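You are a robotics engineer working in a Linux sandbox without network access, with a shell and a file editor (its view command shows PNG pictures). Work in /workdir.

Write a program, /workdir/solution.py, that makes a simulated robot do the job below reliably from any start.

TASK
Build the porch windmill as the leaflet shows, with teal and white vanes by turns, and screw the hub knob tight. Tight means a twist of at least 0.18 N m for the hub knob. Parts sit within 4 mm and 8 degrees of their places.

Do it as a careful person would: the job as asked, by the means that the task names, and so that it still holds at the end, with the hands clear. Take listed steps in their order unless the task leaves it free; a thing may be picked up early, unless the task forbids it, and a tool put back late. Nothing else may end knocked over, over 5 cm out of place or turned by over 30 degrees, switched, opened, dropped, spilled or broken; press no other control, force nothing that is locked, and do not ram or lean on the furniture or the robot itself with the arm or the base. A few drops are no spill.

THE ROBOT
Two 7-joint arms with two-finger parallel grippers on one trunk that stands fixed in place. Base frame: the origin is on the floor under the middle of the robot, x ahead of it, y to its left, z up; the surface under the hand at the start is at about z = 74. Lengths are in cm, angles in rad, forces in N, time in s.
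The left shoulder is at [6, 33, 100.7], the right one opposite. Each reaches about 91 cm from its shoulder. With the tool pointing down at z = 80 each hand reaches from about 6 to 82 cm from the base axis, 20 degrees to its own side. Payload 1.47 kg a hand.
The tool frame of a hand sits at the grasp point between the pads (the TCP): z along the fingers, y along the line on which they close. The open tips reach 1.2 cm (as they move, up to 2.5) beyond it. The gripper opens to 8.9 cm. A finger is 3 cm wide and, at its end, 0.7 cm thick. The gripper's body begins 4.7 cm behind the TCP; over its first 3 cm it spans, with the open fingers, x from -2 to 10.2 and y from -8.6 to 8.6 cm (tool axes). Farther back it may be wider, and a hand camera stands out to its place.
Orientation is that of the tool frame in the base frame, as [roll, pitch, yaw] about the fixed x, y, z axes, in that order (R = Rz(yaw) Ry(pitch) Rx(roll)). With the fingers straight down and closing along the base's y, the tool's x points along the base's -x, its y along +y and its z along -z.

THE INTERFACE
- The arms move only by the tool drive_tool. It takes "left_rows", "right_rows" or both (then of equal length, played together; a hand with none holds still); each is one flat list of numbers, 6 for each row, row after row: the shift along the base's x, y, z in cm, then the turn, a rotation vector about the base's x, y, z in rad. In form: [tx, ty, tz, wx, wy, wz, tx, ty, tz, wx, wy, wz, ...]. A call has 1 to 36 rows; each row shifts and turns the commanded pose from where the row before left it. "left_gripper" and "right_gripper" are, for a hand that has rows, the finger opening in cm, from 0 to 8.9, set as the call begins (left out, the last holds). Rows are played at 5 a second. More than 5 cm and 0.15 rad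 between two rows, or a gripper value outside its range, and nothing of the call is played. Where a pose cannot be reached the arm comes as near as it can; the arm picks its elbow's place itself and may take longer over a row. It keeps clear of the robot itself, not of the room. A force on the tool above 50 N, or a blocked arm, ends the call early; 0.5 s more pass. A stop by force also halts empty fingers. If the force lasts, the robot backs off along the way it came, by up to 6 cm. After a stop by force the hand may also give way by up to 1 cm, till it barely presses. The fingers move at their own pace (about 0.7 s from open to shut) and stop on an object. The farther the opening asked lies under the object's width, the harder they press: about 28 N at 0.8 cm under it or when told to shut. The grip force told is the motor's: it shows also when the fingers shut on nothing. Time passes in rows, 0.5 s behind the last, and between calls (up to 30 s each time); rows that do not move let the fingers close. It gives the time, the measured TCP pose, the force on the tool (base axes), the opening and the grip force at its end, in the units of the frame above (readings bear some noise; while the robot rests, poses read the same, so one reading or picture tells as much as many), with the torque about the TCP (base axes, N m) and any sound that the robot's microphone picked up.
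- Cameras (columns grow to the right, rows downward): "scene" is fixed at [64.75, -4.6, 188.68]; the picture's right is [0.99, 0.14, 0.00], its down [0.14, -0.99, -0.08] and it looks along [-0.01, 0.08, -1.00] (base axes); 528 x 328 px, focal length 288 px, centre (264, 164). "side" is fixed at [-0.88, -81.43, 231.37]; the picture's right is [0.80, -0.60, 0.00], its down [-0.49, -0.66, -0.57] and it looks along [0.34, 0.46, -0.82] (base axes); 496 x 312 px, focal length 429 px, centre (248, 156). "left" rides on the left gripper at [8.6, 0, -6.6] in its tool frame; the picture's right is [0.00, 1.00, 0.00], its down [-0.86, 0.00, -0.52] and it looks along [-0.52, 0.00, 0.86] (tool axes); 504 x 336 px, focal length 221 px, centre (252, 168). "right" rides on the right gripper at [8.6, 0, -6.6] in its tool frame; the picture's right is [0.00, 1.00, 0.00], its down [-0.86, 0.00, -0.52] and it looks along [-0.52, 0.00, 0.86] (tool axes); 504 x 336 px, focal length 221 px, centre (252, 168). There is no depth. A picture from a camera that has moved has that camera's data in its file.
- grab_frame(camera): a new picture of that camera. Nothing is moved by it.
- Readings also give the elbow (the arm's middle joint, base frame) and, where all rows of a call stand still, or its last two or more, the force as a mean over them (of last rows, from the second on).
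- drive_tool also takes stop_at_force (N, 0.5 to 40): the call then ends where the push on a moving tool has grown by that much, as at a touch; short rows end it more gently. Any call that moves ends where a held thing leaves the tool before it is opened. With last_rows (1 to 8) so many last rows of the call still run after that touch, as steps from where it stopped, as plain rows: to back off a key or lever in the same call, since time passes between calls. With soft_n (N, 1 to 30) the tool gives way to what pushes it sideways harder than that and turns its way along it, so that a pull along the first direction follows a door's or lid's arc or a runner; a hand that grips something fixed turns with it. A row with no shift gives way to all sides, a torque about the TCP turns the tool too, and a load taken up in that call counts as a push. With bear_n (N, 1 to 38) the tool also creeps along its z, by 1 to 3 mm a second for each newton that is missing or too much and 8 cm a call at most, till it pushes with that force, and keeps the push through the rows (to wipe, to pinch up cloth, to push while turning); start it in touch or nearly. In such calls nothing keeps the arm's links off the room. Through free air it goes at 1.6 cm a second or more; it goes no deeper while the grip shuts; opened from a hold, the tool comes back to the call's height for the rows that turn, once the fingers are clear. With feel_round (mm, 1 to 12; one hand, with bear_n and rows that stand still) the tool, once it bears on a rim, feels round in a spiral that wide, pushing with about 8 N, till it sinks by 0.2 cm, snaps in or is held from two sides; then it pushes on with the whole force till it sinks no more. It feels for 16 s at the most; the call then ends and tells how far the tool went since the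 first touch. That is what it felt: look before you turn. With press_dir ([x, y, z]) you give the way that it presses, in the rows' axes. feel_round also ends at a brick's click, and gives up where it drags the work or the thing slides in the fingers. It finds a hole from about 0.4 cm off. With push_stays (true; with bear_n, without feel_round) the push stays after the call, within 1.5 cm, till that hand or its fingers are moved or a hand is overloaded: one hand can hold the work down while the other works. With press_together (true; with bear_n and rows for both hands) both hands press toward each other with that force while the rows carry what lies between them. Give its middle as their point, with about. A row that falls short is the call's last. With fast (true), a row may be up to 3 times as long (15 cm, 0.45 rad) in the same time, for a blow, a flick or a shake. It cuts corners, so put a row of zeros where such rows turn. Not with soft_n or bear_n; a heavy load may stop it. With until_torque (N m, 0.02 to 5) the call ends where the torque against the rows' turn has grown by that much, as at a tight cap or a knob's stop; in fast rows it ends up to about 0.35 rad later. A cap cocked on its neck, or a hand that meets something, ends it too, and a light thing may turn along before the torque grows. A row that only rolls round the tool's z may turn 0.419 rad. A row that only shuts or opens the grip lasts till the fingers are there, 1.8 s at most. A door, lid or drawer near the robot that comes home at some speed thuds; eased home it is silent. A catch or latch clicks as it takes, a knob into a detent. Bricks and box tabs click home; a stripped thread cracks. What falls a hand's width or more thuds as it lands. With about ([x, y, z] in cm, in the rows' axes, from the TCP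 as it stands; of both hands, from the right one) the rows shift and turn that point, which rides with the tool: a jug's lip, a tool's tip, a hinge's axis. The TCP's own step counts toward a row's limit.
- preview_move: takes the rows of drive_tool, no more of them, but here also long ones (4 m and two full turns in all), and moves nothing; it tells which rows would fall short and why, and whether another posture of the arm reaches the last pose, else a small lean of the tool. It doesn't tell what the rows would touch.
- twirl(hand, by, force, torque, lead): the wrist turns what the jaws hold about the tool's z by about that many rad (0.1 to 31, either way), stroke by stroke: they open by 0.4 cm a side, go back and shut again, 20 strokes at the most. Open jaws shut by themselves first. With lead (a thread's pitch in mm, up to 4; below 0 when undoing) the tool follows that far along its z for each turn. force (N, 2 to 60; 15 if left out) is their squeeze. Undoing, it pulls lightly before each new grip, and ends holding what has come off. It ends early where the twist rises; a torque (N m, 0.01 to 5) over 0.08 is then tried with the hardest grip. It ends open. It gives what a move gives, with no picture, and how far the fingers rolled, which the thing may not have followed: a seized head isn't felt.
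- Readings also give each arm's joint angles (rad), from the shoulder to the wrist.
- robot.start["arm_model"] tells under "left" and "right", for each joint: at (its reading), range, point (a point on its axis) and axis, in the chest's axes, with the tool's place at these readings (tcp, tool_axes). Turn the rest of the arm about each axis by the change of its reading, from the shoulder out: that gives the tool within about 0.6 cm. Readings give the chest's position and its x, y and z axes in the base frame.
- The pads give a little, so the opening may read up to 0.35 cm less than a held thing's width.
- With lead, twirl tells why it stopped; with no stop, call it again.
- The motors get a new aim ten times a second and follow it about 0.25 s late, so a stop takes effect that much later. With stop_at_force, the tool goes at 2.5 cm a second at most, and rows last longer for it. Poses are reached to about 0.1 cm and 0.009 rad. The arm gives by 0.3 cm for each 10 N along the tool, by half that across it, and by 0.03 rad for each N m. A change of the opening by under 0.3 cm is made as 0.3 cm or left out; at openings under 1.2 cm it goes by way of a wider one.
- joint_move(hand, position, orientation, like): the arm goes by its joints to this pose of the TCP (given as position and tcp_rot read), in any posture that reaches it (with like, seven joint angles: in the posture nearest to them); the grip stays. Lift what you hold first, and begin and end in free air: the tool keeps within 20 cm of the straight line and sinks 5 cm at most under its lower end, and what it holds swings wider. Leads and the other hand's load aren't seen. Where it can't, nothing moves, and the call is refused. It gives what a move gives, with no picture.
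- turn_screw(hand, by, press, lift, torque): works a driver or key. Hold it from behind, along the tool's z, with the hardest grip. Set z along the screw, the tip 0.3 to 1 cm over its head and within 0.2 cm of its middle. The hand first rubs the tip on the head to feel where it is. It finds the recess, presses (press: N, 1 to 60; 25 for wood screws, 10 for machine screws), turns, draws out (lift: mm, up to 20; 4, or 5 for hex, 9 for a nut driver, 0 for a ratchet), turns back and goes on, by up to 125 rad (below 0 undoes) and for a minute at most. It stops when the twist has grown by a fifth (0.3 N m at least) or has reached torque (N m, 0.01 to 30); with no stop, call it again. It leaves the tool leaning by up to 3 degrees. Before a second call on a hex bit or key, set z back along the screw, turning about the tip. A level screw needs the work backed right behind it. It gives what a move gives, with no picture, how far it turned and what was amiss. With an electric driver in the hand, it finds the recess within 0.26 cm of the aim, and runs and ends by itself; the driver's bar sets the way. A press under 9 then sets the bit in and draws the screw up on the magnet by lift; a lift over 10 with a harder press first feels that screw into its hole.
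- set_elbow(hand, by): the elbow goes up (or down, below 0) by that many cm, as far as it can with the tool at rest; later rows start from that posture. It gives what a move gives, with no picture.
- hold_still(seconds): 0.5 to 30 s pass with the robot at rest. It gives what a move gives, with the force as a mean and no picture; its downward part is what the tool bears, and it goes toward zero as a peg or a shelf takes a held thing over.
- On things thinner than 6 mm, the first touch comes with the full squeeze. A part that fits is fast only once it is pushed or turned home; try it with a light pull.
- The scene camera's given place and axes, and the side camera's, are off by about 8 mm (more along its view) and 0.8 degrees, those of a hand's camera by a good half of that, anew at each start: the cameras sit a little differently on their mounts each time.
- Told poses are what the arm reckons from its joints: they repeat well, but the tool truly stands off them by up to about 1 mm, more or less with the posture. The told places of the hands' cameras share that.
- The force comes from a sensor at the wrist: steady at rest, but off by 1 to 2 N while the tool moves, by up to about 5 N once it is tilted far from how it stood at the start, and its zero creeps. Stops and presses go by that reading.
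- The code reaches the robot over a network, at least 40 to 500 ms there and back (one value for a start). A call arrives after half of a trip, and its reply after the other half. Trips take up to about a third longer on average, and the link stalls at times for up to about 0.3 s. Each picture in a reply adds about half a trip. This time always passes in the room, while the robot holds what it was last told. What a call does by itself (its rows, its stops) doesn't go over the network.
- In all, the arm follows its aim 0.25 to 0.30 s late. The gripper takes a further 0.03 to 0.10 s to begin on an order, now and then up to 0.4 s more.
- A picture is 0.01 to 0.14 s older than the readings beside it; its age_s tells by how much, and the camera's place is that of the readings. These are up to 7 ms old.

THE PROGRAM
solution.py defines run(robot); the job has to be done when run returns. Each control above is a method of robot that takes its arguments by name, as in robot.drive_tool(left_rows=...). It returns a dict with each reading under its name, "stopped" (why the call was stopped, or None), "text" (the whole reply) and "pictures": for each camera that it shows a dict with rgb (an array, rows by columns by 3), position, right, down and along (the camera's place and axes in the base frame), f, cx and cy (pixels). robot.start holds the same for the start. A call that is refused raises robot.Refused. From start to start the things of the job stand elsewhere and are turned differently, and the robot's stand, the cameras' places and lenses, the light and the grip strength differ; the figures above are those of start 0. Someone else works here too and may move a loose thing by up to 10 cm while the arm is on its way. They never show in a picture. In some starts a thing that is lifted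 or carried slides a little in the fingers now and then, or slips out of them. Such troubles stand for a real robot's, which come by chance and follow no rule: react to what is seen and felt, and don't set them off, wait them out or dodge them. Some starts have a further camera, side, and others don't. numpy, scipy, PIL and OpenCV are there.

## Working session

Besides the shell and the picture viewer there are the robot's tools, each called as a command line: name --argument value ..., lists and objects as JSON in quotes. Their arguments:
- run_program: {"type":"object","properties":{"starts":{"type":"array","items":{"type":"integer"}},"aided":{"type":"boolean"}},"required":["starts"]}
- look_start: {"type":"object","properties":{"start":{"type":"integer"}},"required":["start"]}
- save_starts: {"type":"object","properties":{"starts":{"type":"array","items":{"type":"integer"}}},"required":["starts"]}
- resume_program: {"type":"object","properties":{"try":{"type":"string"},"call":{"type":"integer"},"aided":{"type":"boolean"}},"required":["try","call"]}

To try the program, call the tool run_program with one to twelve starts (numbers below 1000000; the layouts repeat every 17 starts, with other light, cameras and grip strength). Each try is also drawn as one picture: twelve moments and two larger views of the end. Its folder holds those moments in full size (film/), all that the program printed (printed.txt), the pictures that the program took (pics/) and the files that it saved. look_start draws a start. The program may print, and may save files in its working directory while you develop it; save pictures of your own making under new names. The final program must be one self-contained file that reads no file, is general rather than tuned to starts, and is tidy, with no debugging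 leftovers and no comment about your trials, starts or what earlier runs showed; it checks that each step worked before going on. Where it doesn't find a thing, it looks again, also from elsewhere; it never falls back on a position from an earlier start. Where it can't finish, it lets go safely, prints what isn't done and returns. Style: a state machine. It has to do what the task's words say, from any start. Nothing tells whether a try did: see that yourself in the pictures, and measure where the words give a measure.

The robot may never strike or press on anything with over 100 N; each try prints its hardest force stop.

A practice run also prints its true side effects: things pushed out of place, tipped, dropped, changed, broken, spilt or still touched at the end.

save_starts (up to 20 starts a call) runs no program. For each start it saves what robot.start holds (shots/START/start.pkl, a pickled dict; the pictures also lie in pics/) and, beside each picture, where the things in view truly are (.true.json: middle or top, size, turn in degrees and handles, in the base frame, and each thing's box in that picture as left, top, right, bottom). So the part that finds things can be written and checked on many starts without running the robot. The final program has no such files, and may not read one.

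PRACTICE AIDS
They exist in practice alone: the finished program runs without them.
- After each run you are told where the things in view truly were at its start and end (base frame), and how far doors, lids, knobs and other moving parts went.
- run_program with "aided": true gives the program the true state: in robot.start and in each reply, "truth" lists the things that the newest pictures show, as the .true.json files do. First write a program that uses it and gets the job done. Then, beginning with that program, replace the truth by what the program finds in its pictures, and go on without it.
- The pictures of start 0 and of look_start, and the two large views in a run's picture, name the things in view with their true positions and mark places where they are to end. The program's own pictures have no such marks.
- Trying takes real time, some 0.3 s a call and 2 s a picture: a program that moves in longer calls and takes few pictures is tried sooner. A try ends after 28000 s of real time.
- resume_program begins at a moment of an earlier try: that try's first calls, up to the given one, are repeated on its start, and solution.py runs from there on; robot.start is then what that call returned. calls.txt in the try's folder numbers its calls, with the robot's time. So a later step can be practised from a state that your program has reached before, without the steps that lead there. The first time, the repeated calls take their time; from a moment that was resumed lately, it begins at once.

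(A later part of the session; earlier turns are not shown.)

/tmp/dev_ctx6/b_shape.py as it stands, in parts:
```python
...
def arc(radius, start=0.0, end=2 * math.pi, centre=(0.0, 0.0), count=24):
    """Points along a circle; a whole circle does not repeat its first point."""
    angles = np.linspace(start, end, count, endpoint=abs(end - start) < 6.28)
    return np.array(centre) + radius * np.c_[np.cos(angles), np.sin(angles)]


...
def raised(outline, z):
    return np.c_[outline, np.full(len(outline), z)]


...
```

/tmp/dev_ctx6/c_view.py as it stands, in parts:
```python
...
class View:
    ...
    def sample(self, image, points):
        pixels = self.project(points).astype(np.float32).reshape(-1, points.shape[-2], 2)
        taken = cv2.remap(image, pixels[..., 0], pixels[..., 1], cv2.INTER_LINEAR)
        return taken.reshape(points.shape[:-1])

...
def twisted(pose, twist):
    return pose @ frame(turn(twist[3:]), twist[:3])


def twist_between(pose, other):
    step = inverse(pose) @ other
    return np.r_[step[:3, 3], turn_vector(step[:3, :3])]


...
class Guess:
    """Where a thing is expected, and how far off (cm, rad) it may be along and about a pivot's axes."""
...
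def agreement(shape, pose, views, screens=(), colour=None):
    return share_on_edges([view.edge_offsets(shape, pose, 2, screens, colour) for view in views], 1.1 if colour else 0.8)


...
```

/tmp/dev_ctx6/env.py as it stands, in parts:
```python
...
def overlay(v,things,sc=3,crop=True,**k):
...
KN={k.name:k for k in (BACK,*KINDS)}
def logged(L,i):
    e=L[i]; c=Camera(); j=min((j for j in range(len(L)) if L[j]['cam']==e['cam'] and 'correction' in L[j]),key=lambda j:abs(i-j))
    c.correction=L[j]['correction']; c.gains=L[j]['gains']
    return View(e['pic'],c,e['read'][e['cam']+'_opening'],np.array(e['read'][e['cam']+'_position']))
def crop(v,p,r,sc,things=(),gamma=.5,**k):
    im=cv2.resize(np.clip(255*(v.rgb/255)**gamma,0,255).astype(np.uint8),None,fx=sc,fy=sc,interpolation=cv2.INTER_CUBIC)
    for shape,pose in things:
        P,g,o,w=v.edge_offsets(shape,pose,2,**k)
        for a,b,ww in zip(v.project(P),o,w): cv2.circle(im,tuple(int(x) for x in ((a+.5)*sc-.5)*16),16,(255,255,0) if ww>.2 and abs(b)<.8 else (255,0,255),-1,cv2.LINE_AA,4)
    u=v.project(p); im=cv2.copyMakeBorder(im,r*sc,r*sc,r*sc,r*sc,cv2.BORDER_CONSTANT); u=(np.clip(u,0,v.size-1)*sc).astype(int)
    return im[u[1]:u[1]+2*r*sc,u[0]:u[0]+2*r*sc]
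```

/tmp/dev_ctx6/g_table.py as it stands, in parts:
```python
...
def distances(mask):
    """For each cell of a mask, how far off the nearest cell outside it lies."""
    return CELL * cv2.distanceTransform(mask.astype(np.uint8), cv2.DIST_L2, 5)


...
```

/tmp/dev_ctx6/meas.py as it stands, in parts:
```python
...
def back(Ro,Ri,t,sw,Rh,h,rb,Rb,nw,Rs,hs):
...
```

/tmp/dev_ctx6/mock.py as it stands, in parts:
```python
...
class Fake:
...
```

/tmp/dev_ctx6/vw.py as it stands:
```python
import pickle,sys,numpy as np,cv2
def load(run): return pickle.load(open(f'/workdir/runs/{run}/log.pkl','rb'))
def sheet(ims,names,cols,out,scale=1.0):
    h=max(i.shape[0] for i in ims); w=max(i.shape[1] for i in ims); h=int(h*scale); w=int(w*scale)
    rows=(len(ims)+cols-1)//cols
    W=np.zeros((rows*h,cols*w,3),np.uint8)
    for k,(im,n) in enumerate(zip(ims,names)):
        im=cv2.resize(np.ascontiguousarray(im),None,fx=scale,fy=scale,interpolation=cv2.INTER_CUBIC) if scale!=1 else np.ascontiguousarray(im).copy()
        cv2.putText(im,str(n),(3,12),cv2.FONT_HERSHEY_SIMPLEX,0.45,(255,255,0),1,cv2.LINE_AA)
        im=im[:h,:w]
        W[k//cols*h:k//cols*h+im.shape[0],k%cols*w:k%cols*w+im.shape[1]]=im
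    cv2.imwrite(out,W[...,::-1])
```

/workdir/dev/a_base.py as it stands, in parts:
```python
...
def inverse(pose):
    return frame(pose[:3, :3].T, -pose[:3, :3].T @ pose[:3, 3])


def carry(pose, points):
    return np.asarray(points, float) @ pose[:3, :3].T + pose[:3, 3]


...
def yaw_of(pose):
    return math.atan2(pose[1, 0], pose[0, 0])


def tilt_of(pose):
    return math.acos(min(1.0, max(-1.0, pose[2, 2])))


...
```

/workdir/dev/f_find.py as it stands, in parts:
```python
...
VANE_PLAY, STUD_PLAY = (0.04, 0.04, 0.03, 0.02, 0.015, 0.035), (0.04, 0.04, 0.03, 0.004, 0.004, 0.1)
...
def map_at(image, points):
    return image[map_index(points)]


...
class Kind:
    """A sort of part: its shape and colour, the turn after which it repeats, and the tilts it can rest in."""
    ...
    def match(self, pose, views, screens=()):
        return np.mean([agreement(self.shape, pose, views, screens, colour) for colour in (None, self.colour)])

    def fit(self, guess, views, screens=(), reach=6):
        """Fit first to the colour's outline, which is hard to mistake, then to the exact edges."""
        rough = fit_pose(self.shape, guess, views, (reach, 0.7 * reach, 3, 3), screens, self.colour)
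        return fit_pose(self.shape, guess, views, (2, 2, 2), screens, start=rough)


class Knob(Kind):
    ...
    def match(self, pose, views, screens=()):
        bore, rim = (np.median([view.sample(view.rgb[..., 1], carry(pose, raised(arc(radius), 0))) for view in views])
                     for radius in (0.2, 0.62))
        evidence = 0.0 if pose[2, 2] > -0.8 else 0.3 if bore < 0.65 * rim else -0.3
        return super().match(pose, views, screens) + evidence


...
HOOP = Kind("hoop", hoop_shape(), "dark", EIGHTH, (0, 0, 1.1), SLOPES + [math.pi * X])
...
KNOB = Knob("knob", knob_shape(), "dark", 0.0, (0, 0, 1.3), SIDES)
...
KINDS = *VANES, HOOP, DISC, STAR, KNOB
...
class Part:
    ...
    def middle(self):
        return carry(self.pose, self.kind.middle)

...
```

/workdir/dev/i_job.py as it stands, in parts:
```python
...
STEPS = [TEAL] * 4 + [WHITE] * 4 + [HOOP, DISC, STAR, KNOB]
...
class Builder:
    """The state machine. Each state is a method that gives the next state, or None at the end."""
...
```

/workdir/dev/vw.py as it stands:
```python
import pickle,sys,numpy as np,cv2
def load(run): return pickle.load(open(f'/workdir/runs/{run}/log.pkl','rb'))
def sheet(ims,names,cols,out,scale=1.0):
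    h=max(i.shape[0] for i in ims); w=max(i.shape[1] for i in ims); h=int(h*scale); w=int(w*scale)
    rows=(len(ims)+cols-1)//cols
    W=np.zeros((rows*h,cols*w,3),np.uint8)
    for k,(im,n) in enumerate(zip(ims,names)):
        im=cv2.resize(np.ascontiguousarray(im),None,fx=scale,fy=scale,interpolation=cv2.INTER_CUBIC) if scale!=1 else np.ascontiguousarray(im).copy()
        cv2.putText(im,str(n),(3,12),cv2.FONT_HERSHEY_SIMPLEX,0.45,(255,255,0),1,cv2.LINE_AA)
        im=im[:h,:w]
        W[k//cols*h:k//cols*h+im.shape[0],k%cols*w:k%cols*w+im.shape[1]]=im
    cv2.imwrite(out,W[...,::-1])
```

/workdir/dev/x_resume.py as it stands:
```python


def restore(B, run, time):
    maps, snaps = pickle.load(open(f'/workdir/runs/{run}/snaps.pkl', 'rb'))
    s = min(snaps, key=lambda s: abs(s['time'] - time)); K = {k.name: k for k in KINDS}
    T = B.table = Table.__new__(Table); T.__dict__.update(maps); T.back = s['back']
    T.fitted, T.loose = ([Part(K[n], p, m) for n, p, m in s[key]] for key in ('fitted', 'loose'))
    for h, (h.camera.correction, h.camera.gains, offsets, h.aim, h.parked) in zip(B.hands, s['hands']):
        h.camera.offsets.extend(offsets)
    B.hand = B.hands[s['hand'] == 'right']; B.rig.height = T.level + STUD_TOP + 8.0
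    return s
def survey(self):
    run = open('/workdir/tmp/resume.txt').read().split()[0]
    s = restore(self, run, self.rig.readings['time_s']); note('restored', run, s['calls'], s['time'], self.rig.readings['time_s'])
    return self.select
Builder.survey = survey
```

```bash
cd /workdir && sed -n '287,400p' runs/027_start77/out.txt | cut -c1-210 | grep -vE '^(==|hom|way|stroke|drift|down|pick|hold)'; grep -h '^tighten' runs/027_start*/out.txt | cut -c1-200; for s in 66 67 72 76 77 78 80 82; do echo $s $(grep -A30 '^hoop' runs/027_start$s/out.txt | grep -E '^(hoop|down|hold|seated)' | head -5 | sed -E 's/.*match ([0-9.]+).*/m\1/; s/^down.* ([0-9.]+)$/d\1/; s/^hold .*\] \[([^ ]+) .*/h\1/; s/^seated.*\] ([0-9.]+).*/s\1/'); done
```

```text
   #83
   snap 357 9
disc [ 76.02 -36.23  75.74] moved [ 0.05  0.14 -0.  ] match 0.92 tilt 0.09
   #84
   #85
   #86
   #87
   #88
   #89
back [ 0.02 -0.02 -0.    0.    0.   -0.06] 0.62
lowered above 1.02 end 0.05 [ 0.  -0.5  0.5] stopped in row 11 (right hand): the force on the tool changed by as mu off [ 0.11  0.01  1.04 -0.03 -0.18 -0.03] 0 disc right
ease 1 0.01 [-1.4 -1.4  5.5]
ease 2 -0.47 [ 0.  -0.2  0.2]
back [-0.04  0.01  0.01  0.    0.   -0.14] 0.67
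seated [-0.01 -0.02  0.07  0.35 -0.03 -0.  ] 0.92 
   #91
   snap 395 10
star [ 65.55 -31.67  75.72] moved [-0.08  0.02 -0.  ] match 0.95 tilt 0.13
   #92
   #93
   #94
   #95
   #96
back [ 0.01 -0.03  0.    0.    0.    0.17] 0.65
lowered above 0.14 end 0.05 [ 0.1 -0.4  0.3]  off [-0.04 -0.03  0.14  0.06 -0.08 -0.27] 0 star right
back [ 0.01 -0.01  0.02  0.    0.    0.02] 0.66
seated [ 0.01 -0.02 -0.01 -0.33  0.16 -0.29] 0.92 
   #98
   snap 424 11
knob [ 59.26 -34.33  76.18] moved [-0.01 -0.01  0.02] match 0.73 tilt 1.78
   #99
   #100
   #101
   #102
   #103
back [ 0.04  0.03 -0.02  0.    0.   -0.08] 0.67
lowered above -0.16 end -0.35 [-0.8 -1.2  3. ]  off [-0.01  0.02 -0.16 -0.07 -0.13 -0.13] 0 knob right
pull 3.6 
tighten zero -0.030 [0.   0.17 0.19 0.18 0.22 0.27 0.3 ] 7.6 peak 0.285   
back [-0.01 -0.03  0.01  0.    0.   -0.35] 0.71
check [ 0.04 -0.03 -0.03 -0.07  0.14 -0.26] 0.94
   #105
check [-0.03  0.01 -0.06 -0.22  0.63 -0.63] 0.59
   #105
cpu 47.51
tighten zero 0.000 [ 0.    0.23  0.19  0.16  0.15  0.12  0.1   0.03 -0.05  0.24  0.26  0.33] 2.8 peak 0.295   
tighten zero 0.000 [0.   0.14 0.25 0.24 0.29 0.3 ] 5.7 peak 0.295   
tighten zero 0.000 [0.   0.17 0.15 0.11 0.09 0.04 0.13 0.22 0.17 0.24 0.27 0.3 ] 3.4 peak 0.285   
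tighten zero -0.020 [0.   0.18 0.2  0.27 0.29] 8.8 peak 0.280   
tighten zero -0.030 [0.   0.17 0.19 0.18 0.22 0.27 0.3 ] 7.6 peak 0.285   
tighten zero 0.010 [0.   0.08 0.12 0.13 0.16 0.14 0.27 0.26 0.28] 5.5 peak 0.270   
tighten zero 0.000 [0.   0.21 0.25 0.29] 4.8 peak 0.270   
tighten zero 0.000 [0.   0.13 0.08 0.16 0.23 0.24 0.28 0.34] 5.7 peak 0.310   
66 m0.58 d0.56 h0.3 h0.6 s0.55
67 m0.67 d0.57 h0.65 h0.59 s0.61
72 m0.64 d0.49 h0.63 h0.59 s0.54
76 m0.67 d0.55 h0.49 h0.63 s0.63
77 m0.63 d0.51 h0.61 h0.55 s0.45
78 m0.65 d0.53 h0.24 h0.15 s0.62
80 m0.65 d0.5 h0.41 h0.6 s0.61
82 m0.64 d0.56 h0.8 h0.73 s0.64
```

```bash
cd /workdir && cat > tmp/q.py <<'EOF'
exec(open('/workdir/dev/env.py').read())
L=load('027_start77'); maps,snaps=pickle.load(open('/workdir/runs/027_start77/snaps.pkl','rb')); s=snaps[-1]; back=s['back']
hp=back@[p for n,p,m in s['fitted'] if n=='hoop'][0]
for i in range(82,len(L)):
    v=logged(L,i)
    best=max(((agreement(HOOP.shape,p,[v]),p) for a in np.radians([-12,-9,-6,-3,0,3]) for p in [HOOP.fit(Guess(twisted(hp,[0,0,0,0,0,a]),STUD_PLAY),[v],(),3)]),key=lambda t:t[0])
    print(i,L[i]['cam'],L[i]['read']['time_s'],round(best[0],2),np.degrees(twist_between(hp,best[1])[5]).round(1))
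ims=[crop(logged(L,i),back[:3,3]+4*Z,110,2,gamma=.8) for i in (82,89,91,98,103,105)]
sheet(ims,[str(i) for i in (82,89,91,98,103,105)],3,'/workdir/tmp/a.png',1.0)
EOF
python3 tmp/q.py
```

```text
82 right 527.5 0.49 -9.1
83 right 533.4 0.53 -8.6
84 right 540.5 0.0 -12.0
85 right 546.9 0.0 -12.0
86 right 552.4 0.62 -6.7
87 right 556.6 0.0 -12.0
88 right 560.7 0.54 -10.5
89 right 569.7 0.39 -8.5
90 right 578.6 0.42 -8.5
91 right 589.7 0.51 -8.5
92 right 595.6 0.0 -12.0
93 right 600.9 0.0 -12.0
94 right 605.6 0.0 -12.0
95 right 610.1 0.0 -12.0
96 right 616.8 0.44 -8.6
97 right 623.0 0.42 -8.6
98 right 628.5 0.51 -8.6
99 right 635.2 0.0 -12.0
100 right 641.3 0.0 -12.0
101 right 646.4 0.0 -12.0
102 right 650.4 0.0 -12.0
103 right 658.1 0.46 -8.6
104 right 662.8 0.46 -8.7
105 right 792.2 0.47 -8.6
```

View /workdir/tmp/a.png

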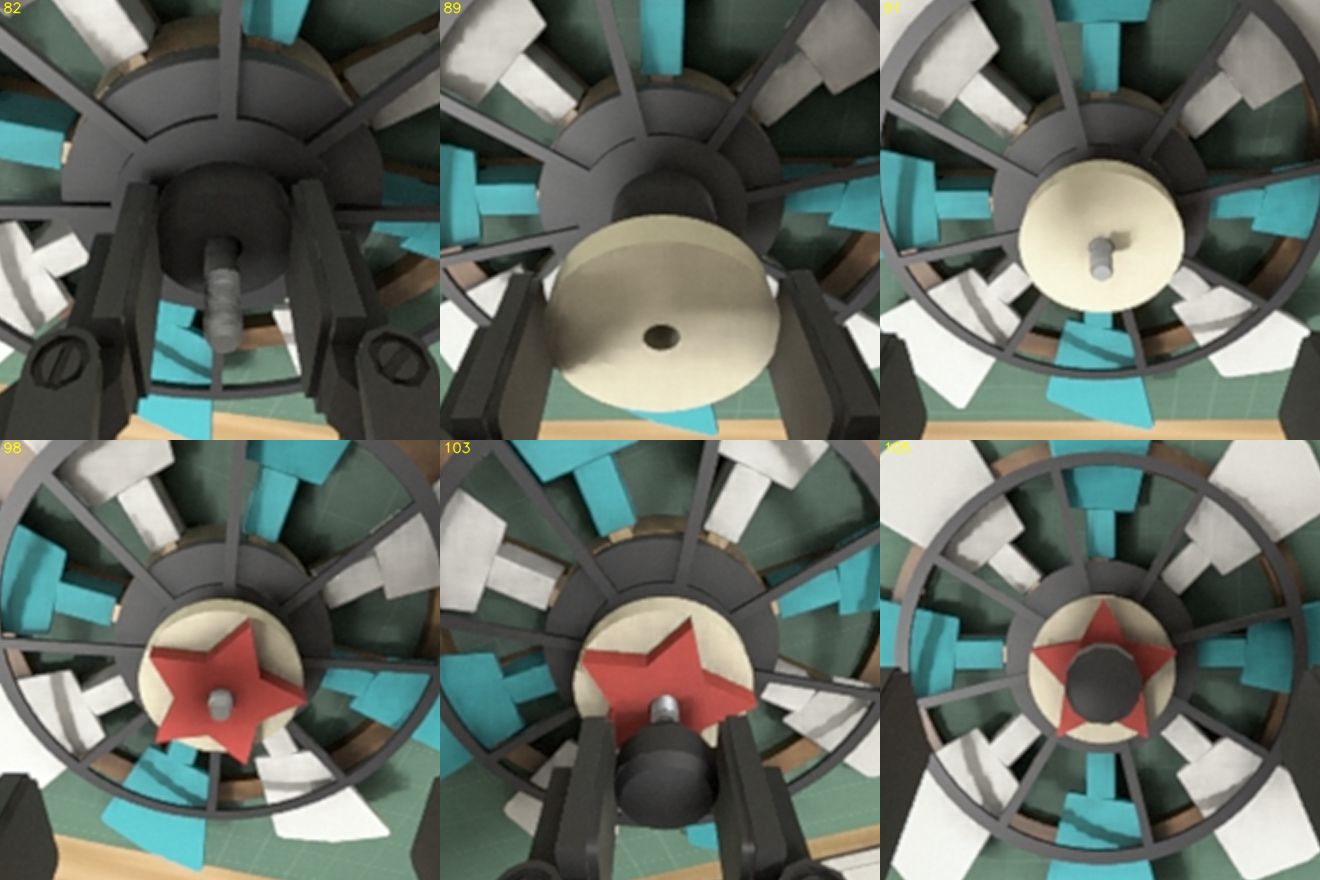

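```bash
cd /workdir && cat > tmp/q.py <<'EOF'
exec(open('/workdir/dev/env.py').read())
ims=[];names=[]
for run,idx in (('027_start77',(77,78,79,80)),):
  L=load(run)
  for i in idx:
    v=logged(L,i); k,p=L[i]['fits'][-1]
    ims.append(overlay(v,[(KN[k].shape,p)],2,crop=False)); names.append(str(i)); print(i,k,np.degrees(yaw_of(p)),L[i]['read']['right_opening'])
sheet(ims,names,2,'/workdir/tmp/a.png',0.75)
EOF
python3 tmp/q.py; for s in 66 78 80; do grep -A22 '^hoop' runs/027_start$s/out.txt | grep -E '^(pick|hold)' | cut -c1-150; done
```

```text
77 hoop -0.23837596358621532 8.88
78 hoop -0.255044104450127 8.2
79 hoop -0.255044104450127 5.2
80 hoop -0.2582362206816495 3.48
pick right cost 0.3 open 5.2 [  0.    -0.    -3.88   0.    -0.   165.  ] change [-0.   -0.    0.01  0.18  0.15 -0.07] 0.64
hold [ 0.08  0.   -0.05 -0.08  0.01 -7.86] [0.3  0.44 0.56 0.54 0.54 0.07 0.12] 3.33
hold [0. 0. 0. 0. 0. 0.] [0.6  0.57 0.51 0.49 0.49 0.1  0.14] 3.33
pick right cost 1.1 open 5.2 [  0.3   -0.08  -4.05 -10.07   1.33 164.72] change [ 0.   -0.01 -0.01  0.23  0.08 -0.  ] 0.67
hold [-0.11 -0.07 -0.04  0.32  0.38 -8.11] [0.24 0.48 0.61 0.59 0.59 0.05 0.56] 3.32
hold [-0.03 -0.03 -0.4  -0.49  0.34  0.4 ] [0.15 0.64 0.56 0.54 0.54 0.06 0.15] 3.32
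pick right cost 0.3 open 5.2 [  0.    -0.    -3.88  -0.     0.   165.  ] change [-0.02 -0.01 -0.01  0.27 -0.11  0.05] 0.68
hold [ 0.01  0.01 -0.05  0.23  0.48 -8.34] [0.41 0.44 0.54 0.53 0.53 0.09 0.13] 3.31
hold [0. 0. 0. 0. 0. 0.] [0.6  0.58 0.53 0.51 0.51 0.06 0.12] 3.31
```

View /workdir/tmp/a.png

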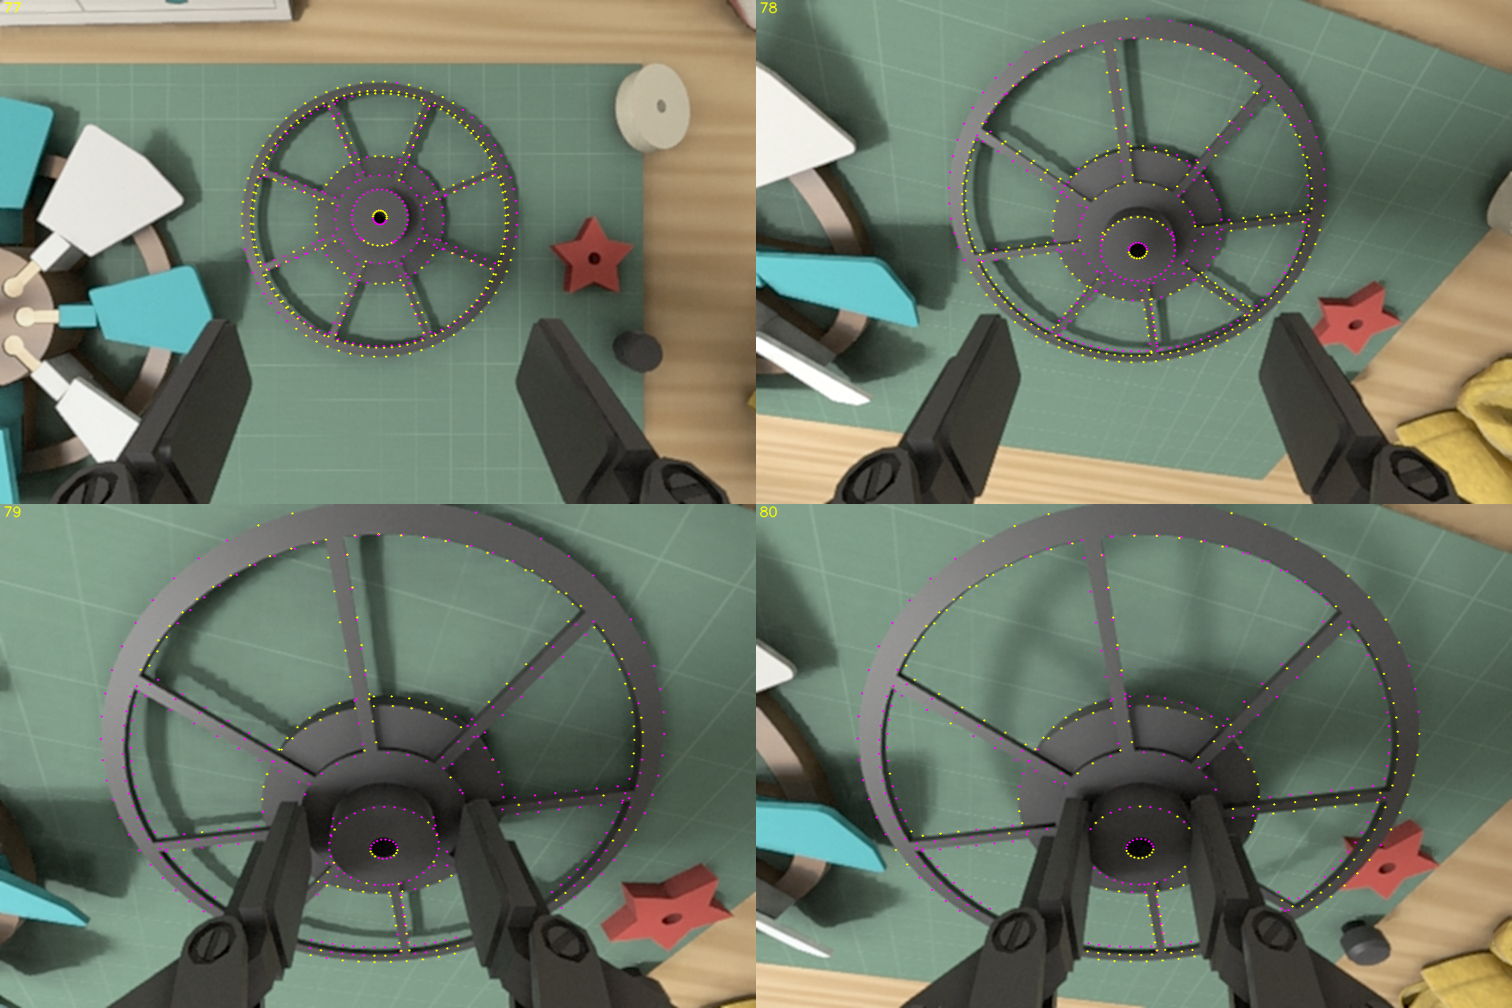

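```bash
cd /workdir && cat > tmp/q.py <<'EOF'
import glob,re
for f in sorted(glob.glob('/workdir/runs/0[12]*/out.txt')):
    t=open(f).read()
    for kind in ('hoop','disc'):
      for m in re.finditer(r'^%s \[.*?^== lower'%kind,t,re.M|re.S):
        s=m.group(0); p=re.findall(r'^pick.*?open \S+ \[(.*?)\]',s,re.M); h=re.findall(r'^hold \[(.*?)\].* (\S+)$',s,re.M)
        if p and h and kind=='hoop':
            p=[float(x) for x in p[-1].split()]
            print(f.split('/')[-2],kind,'spin %.0f lean %.0f'%(p[5],(p[3]**2+p[4]**2)**.5),[(round(float(a.split()[5]),1),b) for a,b in h[-2:]])
EOF
python3 tmp/q.py | sort -k4 -n
```

```text
027_start72 hoop spin -180 lean 0 [(0.0, '3.59'), (0.0, '3.59')]
014_start0 hoop spin 0 lean 0 [(0.1, '3.6'), (-0.0, '3.6')]
014_start0 hoop spin 0 lean 0 [(0.1, '3.6'), (0.0, '3.6')]
015_start1 hoop spin 0 lean 0 [(-0.1, '3.6'), (0.0, '3.6')]
015_start2 hoop spin 0 lean 0 [(-0.0, '3.59'), (0.0, '3.59')]
015_start3 hoop spin 0 lean 0 [(-0.1, '3.61'), (-0.0, '3.61')]
018_start11 hoop spin 0 lean 0 [(-0.1, '3.59'), (-0.0, '3.59')]
018_start3 hoop spin 0 lean 0 [(-0.1, '3.61'), (-0.0, '3.61')]
018_start7 hoop spin 0 lean 0 [(-0.1, '3.6'), (0.1, '3.6')]
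019_start47 hoop spin 0 lean 0 [(-0.1, '3.6'), (0.0, '3.6')]
019_start49 hoop spin 0 lean 0 [(0.0, '3.6'), (-0.0, '3.6')]
019_start50 hoop spin 0 lean 0 [(-0.1, '3.6'), (-0.0, '3.6')]
024_start51 hoop spin 0 lean 0 [(-0.0, '3.6'), (0.0, '3.6')]
024_start55 hoop spin 0 lean 0 [(0.0, '3.6'), (-0.0, '3.6')]
024_start56 hoop spin 0 lean 0 [(0.0, '3.6'), (-3.4, '3.6')]
024_start57 hoop spin 0 lean 0 [(0.0, '3.6'), (0.0, '3.6')]
024_start59 hoop spin -0 lean 7 [(0.0, '3.61'), (0.0, '3.61')]
027_start66 hoop spin 165 lean 0 [(-7.9, '3.33'), (0.0, '3.33')]
027_start67 hoop spin 165 lean 0 [(0.0, '3.47'), (0.0, '3.47')]
027_start76 hoop spin 165 lean 10 [(-8.2, '3.33'), (0.0, '3.33')]
027_start77 hoop spin 165 lean 0 [(0.0, '3.48'), (0.0, '3.48')]
027_start78 hoop spin 165 lean 10 [(-8.1, '3.32'), (0.4, '3.32')]
027_start80 hoop spin 165 lean 0 [(-8.3, '3.31'), (0.0, '3.31')]
027_start82 hoop spin 165 lean 10 [(0.0, '3.48'), (0.0, '3.48')]
```

```bash
cd /workdir && grep -B16 -A8 '== shift' runs/027_start82/out.txt | cut -c1-140 | grep -v '^   ' ; grep -n '^back' runs/027_start82/out.txt | awk -F'[][]' '{split($2,a," "); if (a[1]^2+a[2]^2>1) print}' | head; grep -B3 -A12 'SETBACK' runs/027_start80/out.txt | cut -c1-140 | grep -v '^   '
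```

```text
== hover 376.8
way [86.  87.3 87.3]
hold [0. 0. 0. 0. 0. 0.] [0.86 0.84 0.79] 1.32
back [-0.06 -0.01  0.    0.    0.    0.02] 0.88
== lower 381.5
homing [ 0.    0.02 -0.1 ]
homed [ 0.    0.02 -0.1 ]
lowered above 1.08 end 1.09 [ 0.1 -0.2  0. ]  off [ 0.    0.02  1.09 -0.1  -0.01 -0.19] 0 white vane left
== verify 388.1
back [ 0.01  0.    0.03  0.    0.   -0.25] 0.87
seated [-0.01  0.01  0.03 -0.48 -0.28  0.14] 0.95 
== select 393.4
== shift 393.4
back [0.06 0.03 0.01 0.   0.   0.32] 0.93
shifted [-6.5  8.   0. ] [60.21 14.83 74.98]
== review 410.4
back [ 0.06 -0.11 -0.    0.    0.   -0.36] 0.93
review [0.82 0.88 0.8  0.83 0.94 0.93 0.93]
== select 414.3
== inspect 414.3
== select 387.0
== inspect 387.0
SETBACK the right hand did not get to its goal: joint_move was refused: it found no way there; nothing moved
== recover 392.5
recover [ 37.97 -52.   101.47]
== review 397.8
back [-0.04  0.01 -0.04  0.    0.    0.17] 0.93
review [0.89 0.9  0.89 0.91 0.93 0.92 0.9 ]
== select 407.8
== inspect 407.8
white vane [ 41.24 -39.68  75.73] moved [ 0.07  0.09 -0.13] match 0.83 tilt 12.18
== approach 418.8
pick right cost 0.4 open 2.9 [  -2.55    0.     -3.32   -0.      0.   -180.  ] change [-0.07  0.    0.18  1.12  0.53  0.12] 0.82
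```

```bash
cd /workdir && cat > tmp/q.py <<'EOF'
exec(open('/workdir/dev/mock.py').read())
exec(open('/workdir/dev/x_resume.py').read())
B=Builder(Fake(pickle.load(open('/workdir/shots/14/start.pkl','rb'))))
for t in (0,120,393,414):
    s=restore(B,'027_start82',t); T=B.table; print(s['time'],T.back[:2,3],[(p.kind.name,p.middle[:2].round(0).tolist(),round(p.match,2)) for p in T.loose])
s=restore(B,'027_start82',393); T=B.table
taken=T.clutter-T.ground
print('clutter room',map_at(distances(taken<1.5),T.back[:3,3]))
for p in T.loose: print(p.kind.name,np.linalg.norm(carry(inverse(T.back) @ p.pose, p.kind.shape.corners)[:, :2], axis=1).min())
EOF
python3 tmp/q.py
```

```text
50.0 [66.615  6.812] [('teal vane', [61.0, 46.0], np.float64(0.95)), ('white vane', [61.0, 37.0], np.float64(0.91)), ('white vane', [77.0, 27.0], np.float64(0.9)), ('white vane', [52.0, -29.0], np.float64(0.89)), ('teal vane', [81.0, 48.0], np.float64(0.88)), ('teal vane', [61.0, 27.0], np.float64(0.87)), ('disc', [80.0, -34.0], np.float64(0.87)), ('white vane', [55.0, -17.0], np.float64(0.84)), ('teal vane', [80.0, 35.0], np.float64(0.84)), ('knob', [65.0, -36.0], np.float64(0.78)), ('star', [70.0, -33.0], np.float64(0.73)), ('hoop', [73.0, -18.0], np.float64(0.63))]
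123.3 [66.641  6.781] [('white vane', [52.0, -29.0], np.float64(0.89)), ('teal vane', [81.0, 48.0], np.float64(0.88)), ('disc', [80.0, -34.0], np.float64(0.87)), ('white vane', [55.0, -17.0], np.float64(0.84)), ('teal vane', [80.0, 35.0], np.float64(0.84)), ('knob', [65.0, -36.0], np.float64(0.78)), ('star', [70.0, -33.0], np.float64(0.73)), ('hoop', [73.0, -18.0], np.float64(0.63)), ('white vane', [61.0, 36.0], np.float64(0.93)), ('white vane', [77.0, 27.0], np.float64(0.91)), ('teal vane', [64.0, 26.0], np.float64(0.9))]
393.4 [66.644  6.772] [('disc', [80.0, -34.0], np.float64(0.87)), ('star', [70.0, -33.0], np.float64(0.73)), ('hoop', [73.0, -18.0], np.float64(0.63)), ('knob', [65.0, -36.0], np.float64(0.85)), ('white vane', [55.0, -17.0], np.float64(0.84)), ('knob', [71.0, 2.0], np.float64(0.69))]
414.3 [60.27  14.715] [('disc', [80.0, -34.0], np.float64(0.87)), ('star', [70.0, -33.0], np.float64(0.73)), ('hoop', [73.0, -18.0], np.float64(0.63)), ('knob', [65.0, -36.0], np.float64(0.85)), ('white vane', [55.0, -17.0], np.float64(0.84))]
clutter room 21.75
disc 39.905061134459125
star 37.25253206514241
hoop 16.41668038568741
knob 41.547200899783185
white vane 19.41546187895399
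knob 5.314761439564278
```

```bash
cd /workdir && cat > tmp/q.py <<'EOF'
exec(open('/workdir/dev/mock.py').read())
# all extra parts in snapshots
for run in sorted(glob.glob('/workdir/runs/027_*')):
    maps,snaps=pickle.load(open(run+'/snaps.pkl','rb')); seen=set()
    for s in snaps:
        for k in KINDS:
            n=STEPS.count(k)-sum(f[0]==k.name for f in s['fitted']); ps=sorted([(round(float(m),2),tuple(carry(p,k.middle).round(1).tolist()),round(np.degrees(tilt_of(p)))) for a,p,m in s['loose'] if a==k.name],reverse=True)
            if len(ps)>n and ps[-1] not in seen: seen.add(ps[-1]); print(run[-7:],s['time'],k.name,n,ps)
L=load('027_start82'); print([(i,e['read']['time_s']) for i,e in enumerate(L) if 330<e['read']['time_s']<395])
EOF
python3 tmp/q.py
```

```text
start80 570.8 knob 1 [(0.76, (58.3, -39.8, 76.2), 0), (0.63, (65.4, -2.0, 75.7), 180)]
start82 393.4 knob 1 [(0.85, (64.5, -36.0, 76.2), 1), (0.69, (71.0, 1.8, 75.8), 180)]
[(60, 330.4), (61, 334.5), (62, 338.1), (63, 344.0), (64, 351.7), (65, 356.9), (66, 363.4), (67, 368.8), (68, 373.0), (69, 376.8), (70, 381.5), (71, 388.1), (72, 393.4)]
```

```bash
cd /workdir && cat > tmp/q.py <<'EOF'
exec(open('/workdir/dev/mock.py').read())
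ims=[]
for run,t in (('027_start82',393.4),('027_start80',570.8)):
    maps,snaps=pickle.load(open(f'/workdir/runs/{run}/snaps.pkl','rb')); L=load(run)
    s=min(snaps,key=lambda s:abs(s['time']-t)); p=min([(m,p) for a,p,m in s['loose'] if a=='knob'],key=lambda x:x[0])[1]
    t0=max(x['time'] for x in snaps if x['time']<t)
    for i,e in enumerate(L):
        if t0<=e['read']['time_s']<=t and e['read'][e['cam']+'_position'][2]>90:
            v=logged(L,i); m=KNOB.match(p,[v]); print(run,i,m,Kind.match(KNOB,p,[v]),[np.median(v.sample(v.rgb[...,1],carry(p,raised(arc(r),0)))) for r in (.2,.62)])
            if m>.5: ims.append(crop(v,p[:3,3],45,5,[(KNOB.shape,p)],gamma=.7))
v=logged(load('024_start59'),len(load('024_start59'))-1)
sheet(ims,['']*len(ims),3,'/workdir/tmp/a.png',1.0)
EOF
python3 tmp/q.py; cat dev/t_b.py | cut -c1-250
```

```text
027_start80 74 0.4147925965487957 0.1147925965487957 [np.float32(9.769043), np.float32(33.31836)]
exec(open('/workdir/dev/mock.py').read())
B=rebuilt('024_start59',8); T=B.table; L=B.L; ims=[]
for i in (100,101,103,104,106):
    v=logged(L,i); spot=np.array([58.8,-1.3,76.2]); floors=(T.ground,T.ground)
    for tilt,spread in [(np.eye(3),FLAT),(turn(math.pi*X),FLAT),(turn(math.pi*X),KNOB.loosely)]:
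        pose=resting(KNOB,spot,tilt,T.ground,v.pose[:3,3]); pose=KNOB.fit(Guess(pose,spread,frame(None,carry(pose,KNOB.middle))),[v])
        print(i,rpy(pose),[round(agreement(KNOB.shape,pose,[v],(),c),2) for c in (None,'dark')])
        if spread is FLAT and tilt[2,2]<0: ims.append(crop(v,spot,28,7,[(KNOB.shape,pose)]))
    p=identify(KNOB,spot,0,[v],floors); print('  ->',rpy(p.pose),p.match); ims.append(crop(v,spot,28,7,[(KNOB.shape,p.pose)]))
sheet(ims,['']*len(ims),4,'/workdir/tmp/a.png',1.0)Traceback (most recent call last):
  File "/workdir/tmp/q.py", line 12, in <module>
    sheet(ims,['']*len(ims),3,'/workdir/tmp/a.png',1.0)
    ~~~~~^^^^^^^^^^^^^^^^^^^^^^^^^^^^^^^^^^^^^^^^^^^^^^
  File "/workdir/dev/vw.py", line 4, in sheet
    h=max(i.shape[0] for i in ims); w=max(i.shape[1] for i in ims); h=int(h*scale); w=int(w*scale)
ValueError: max() iterable argument is empty
```

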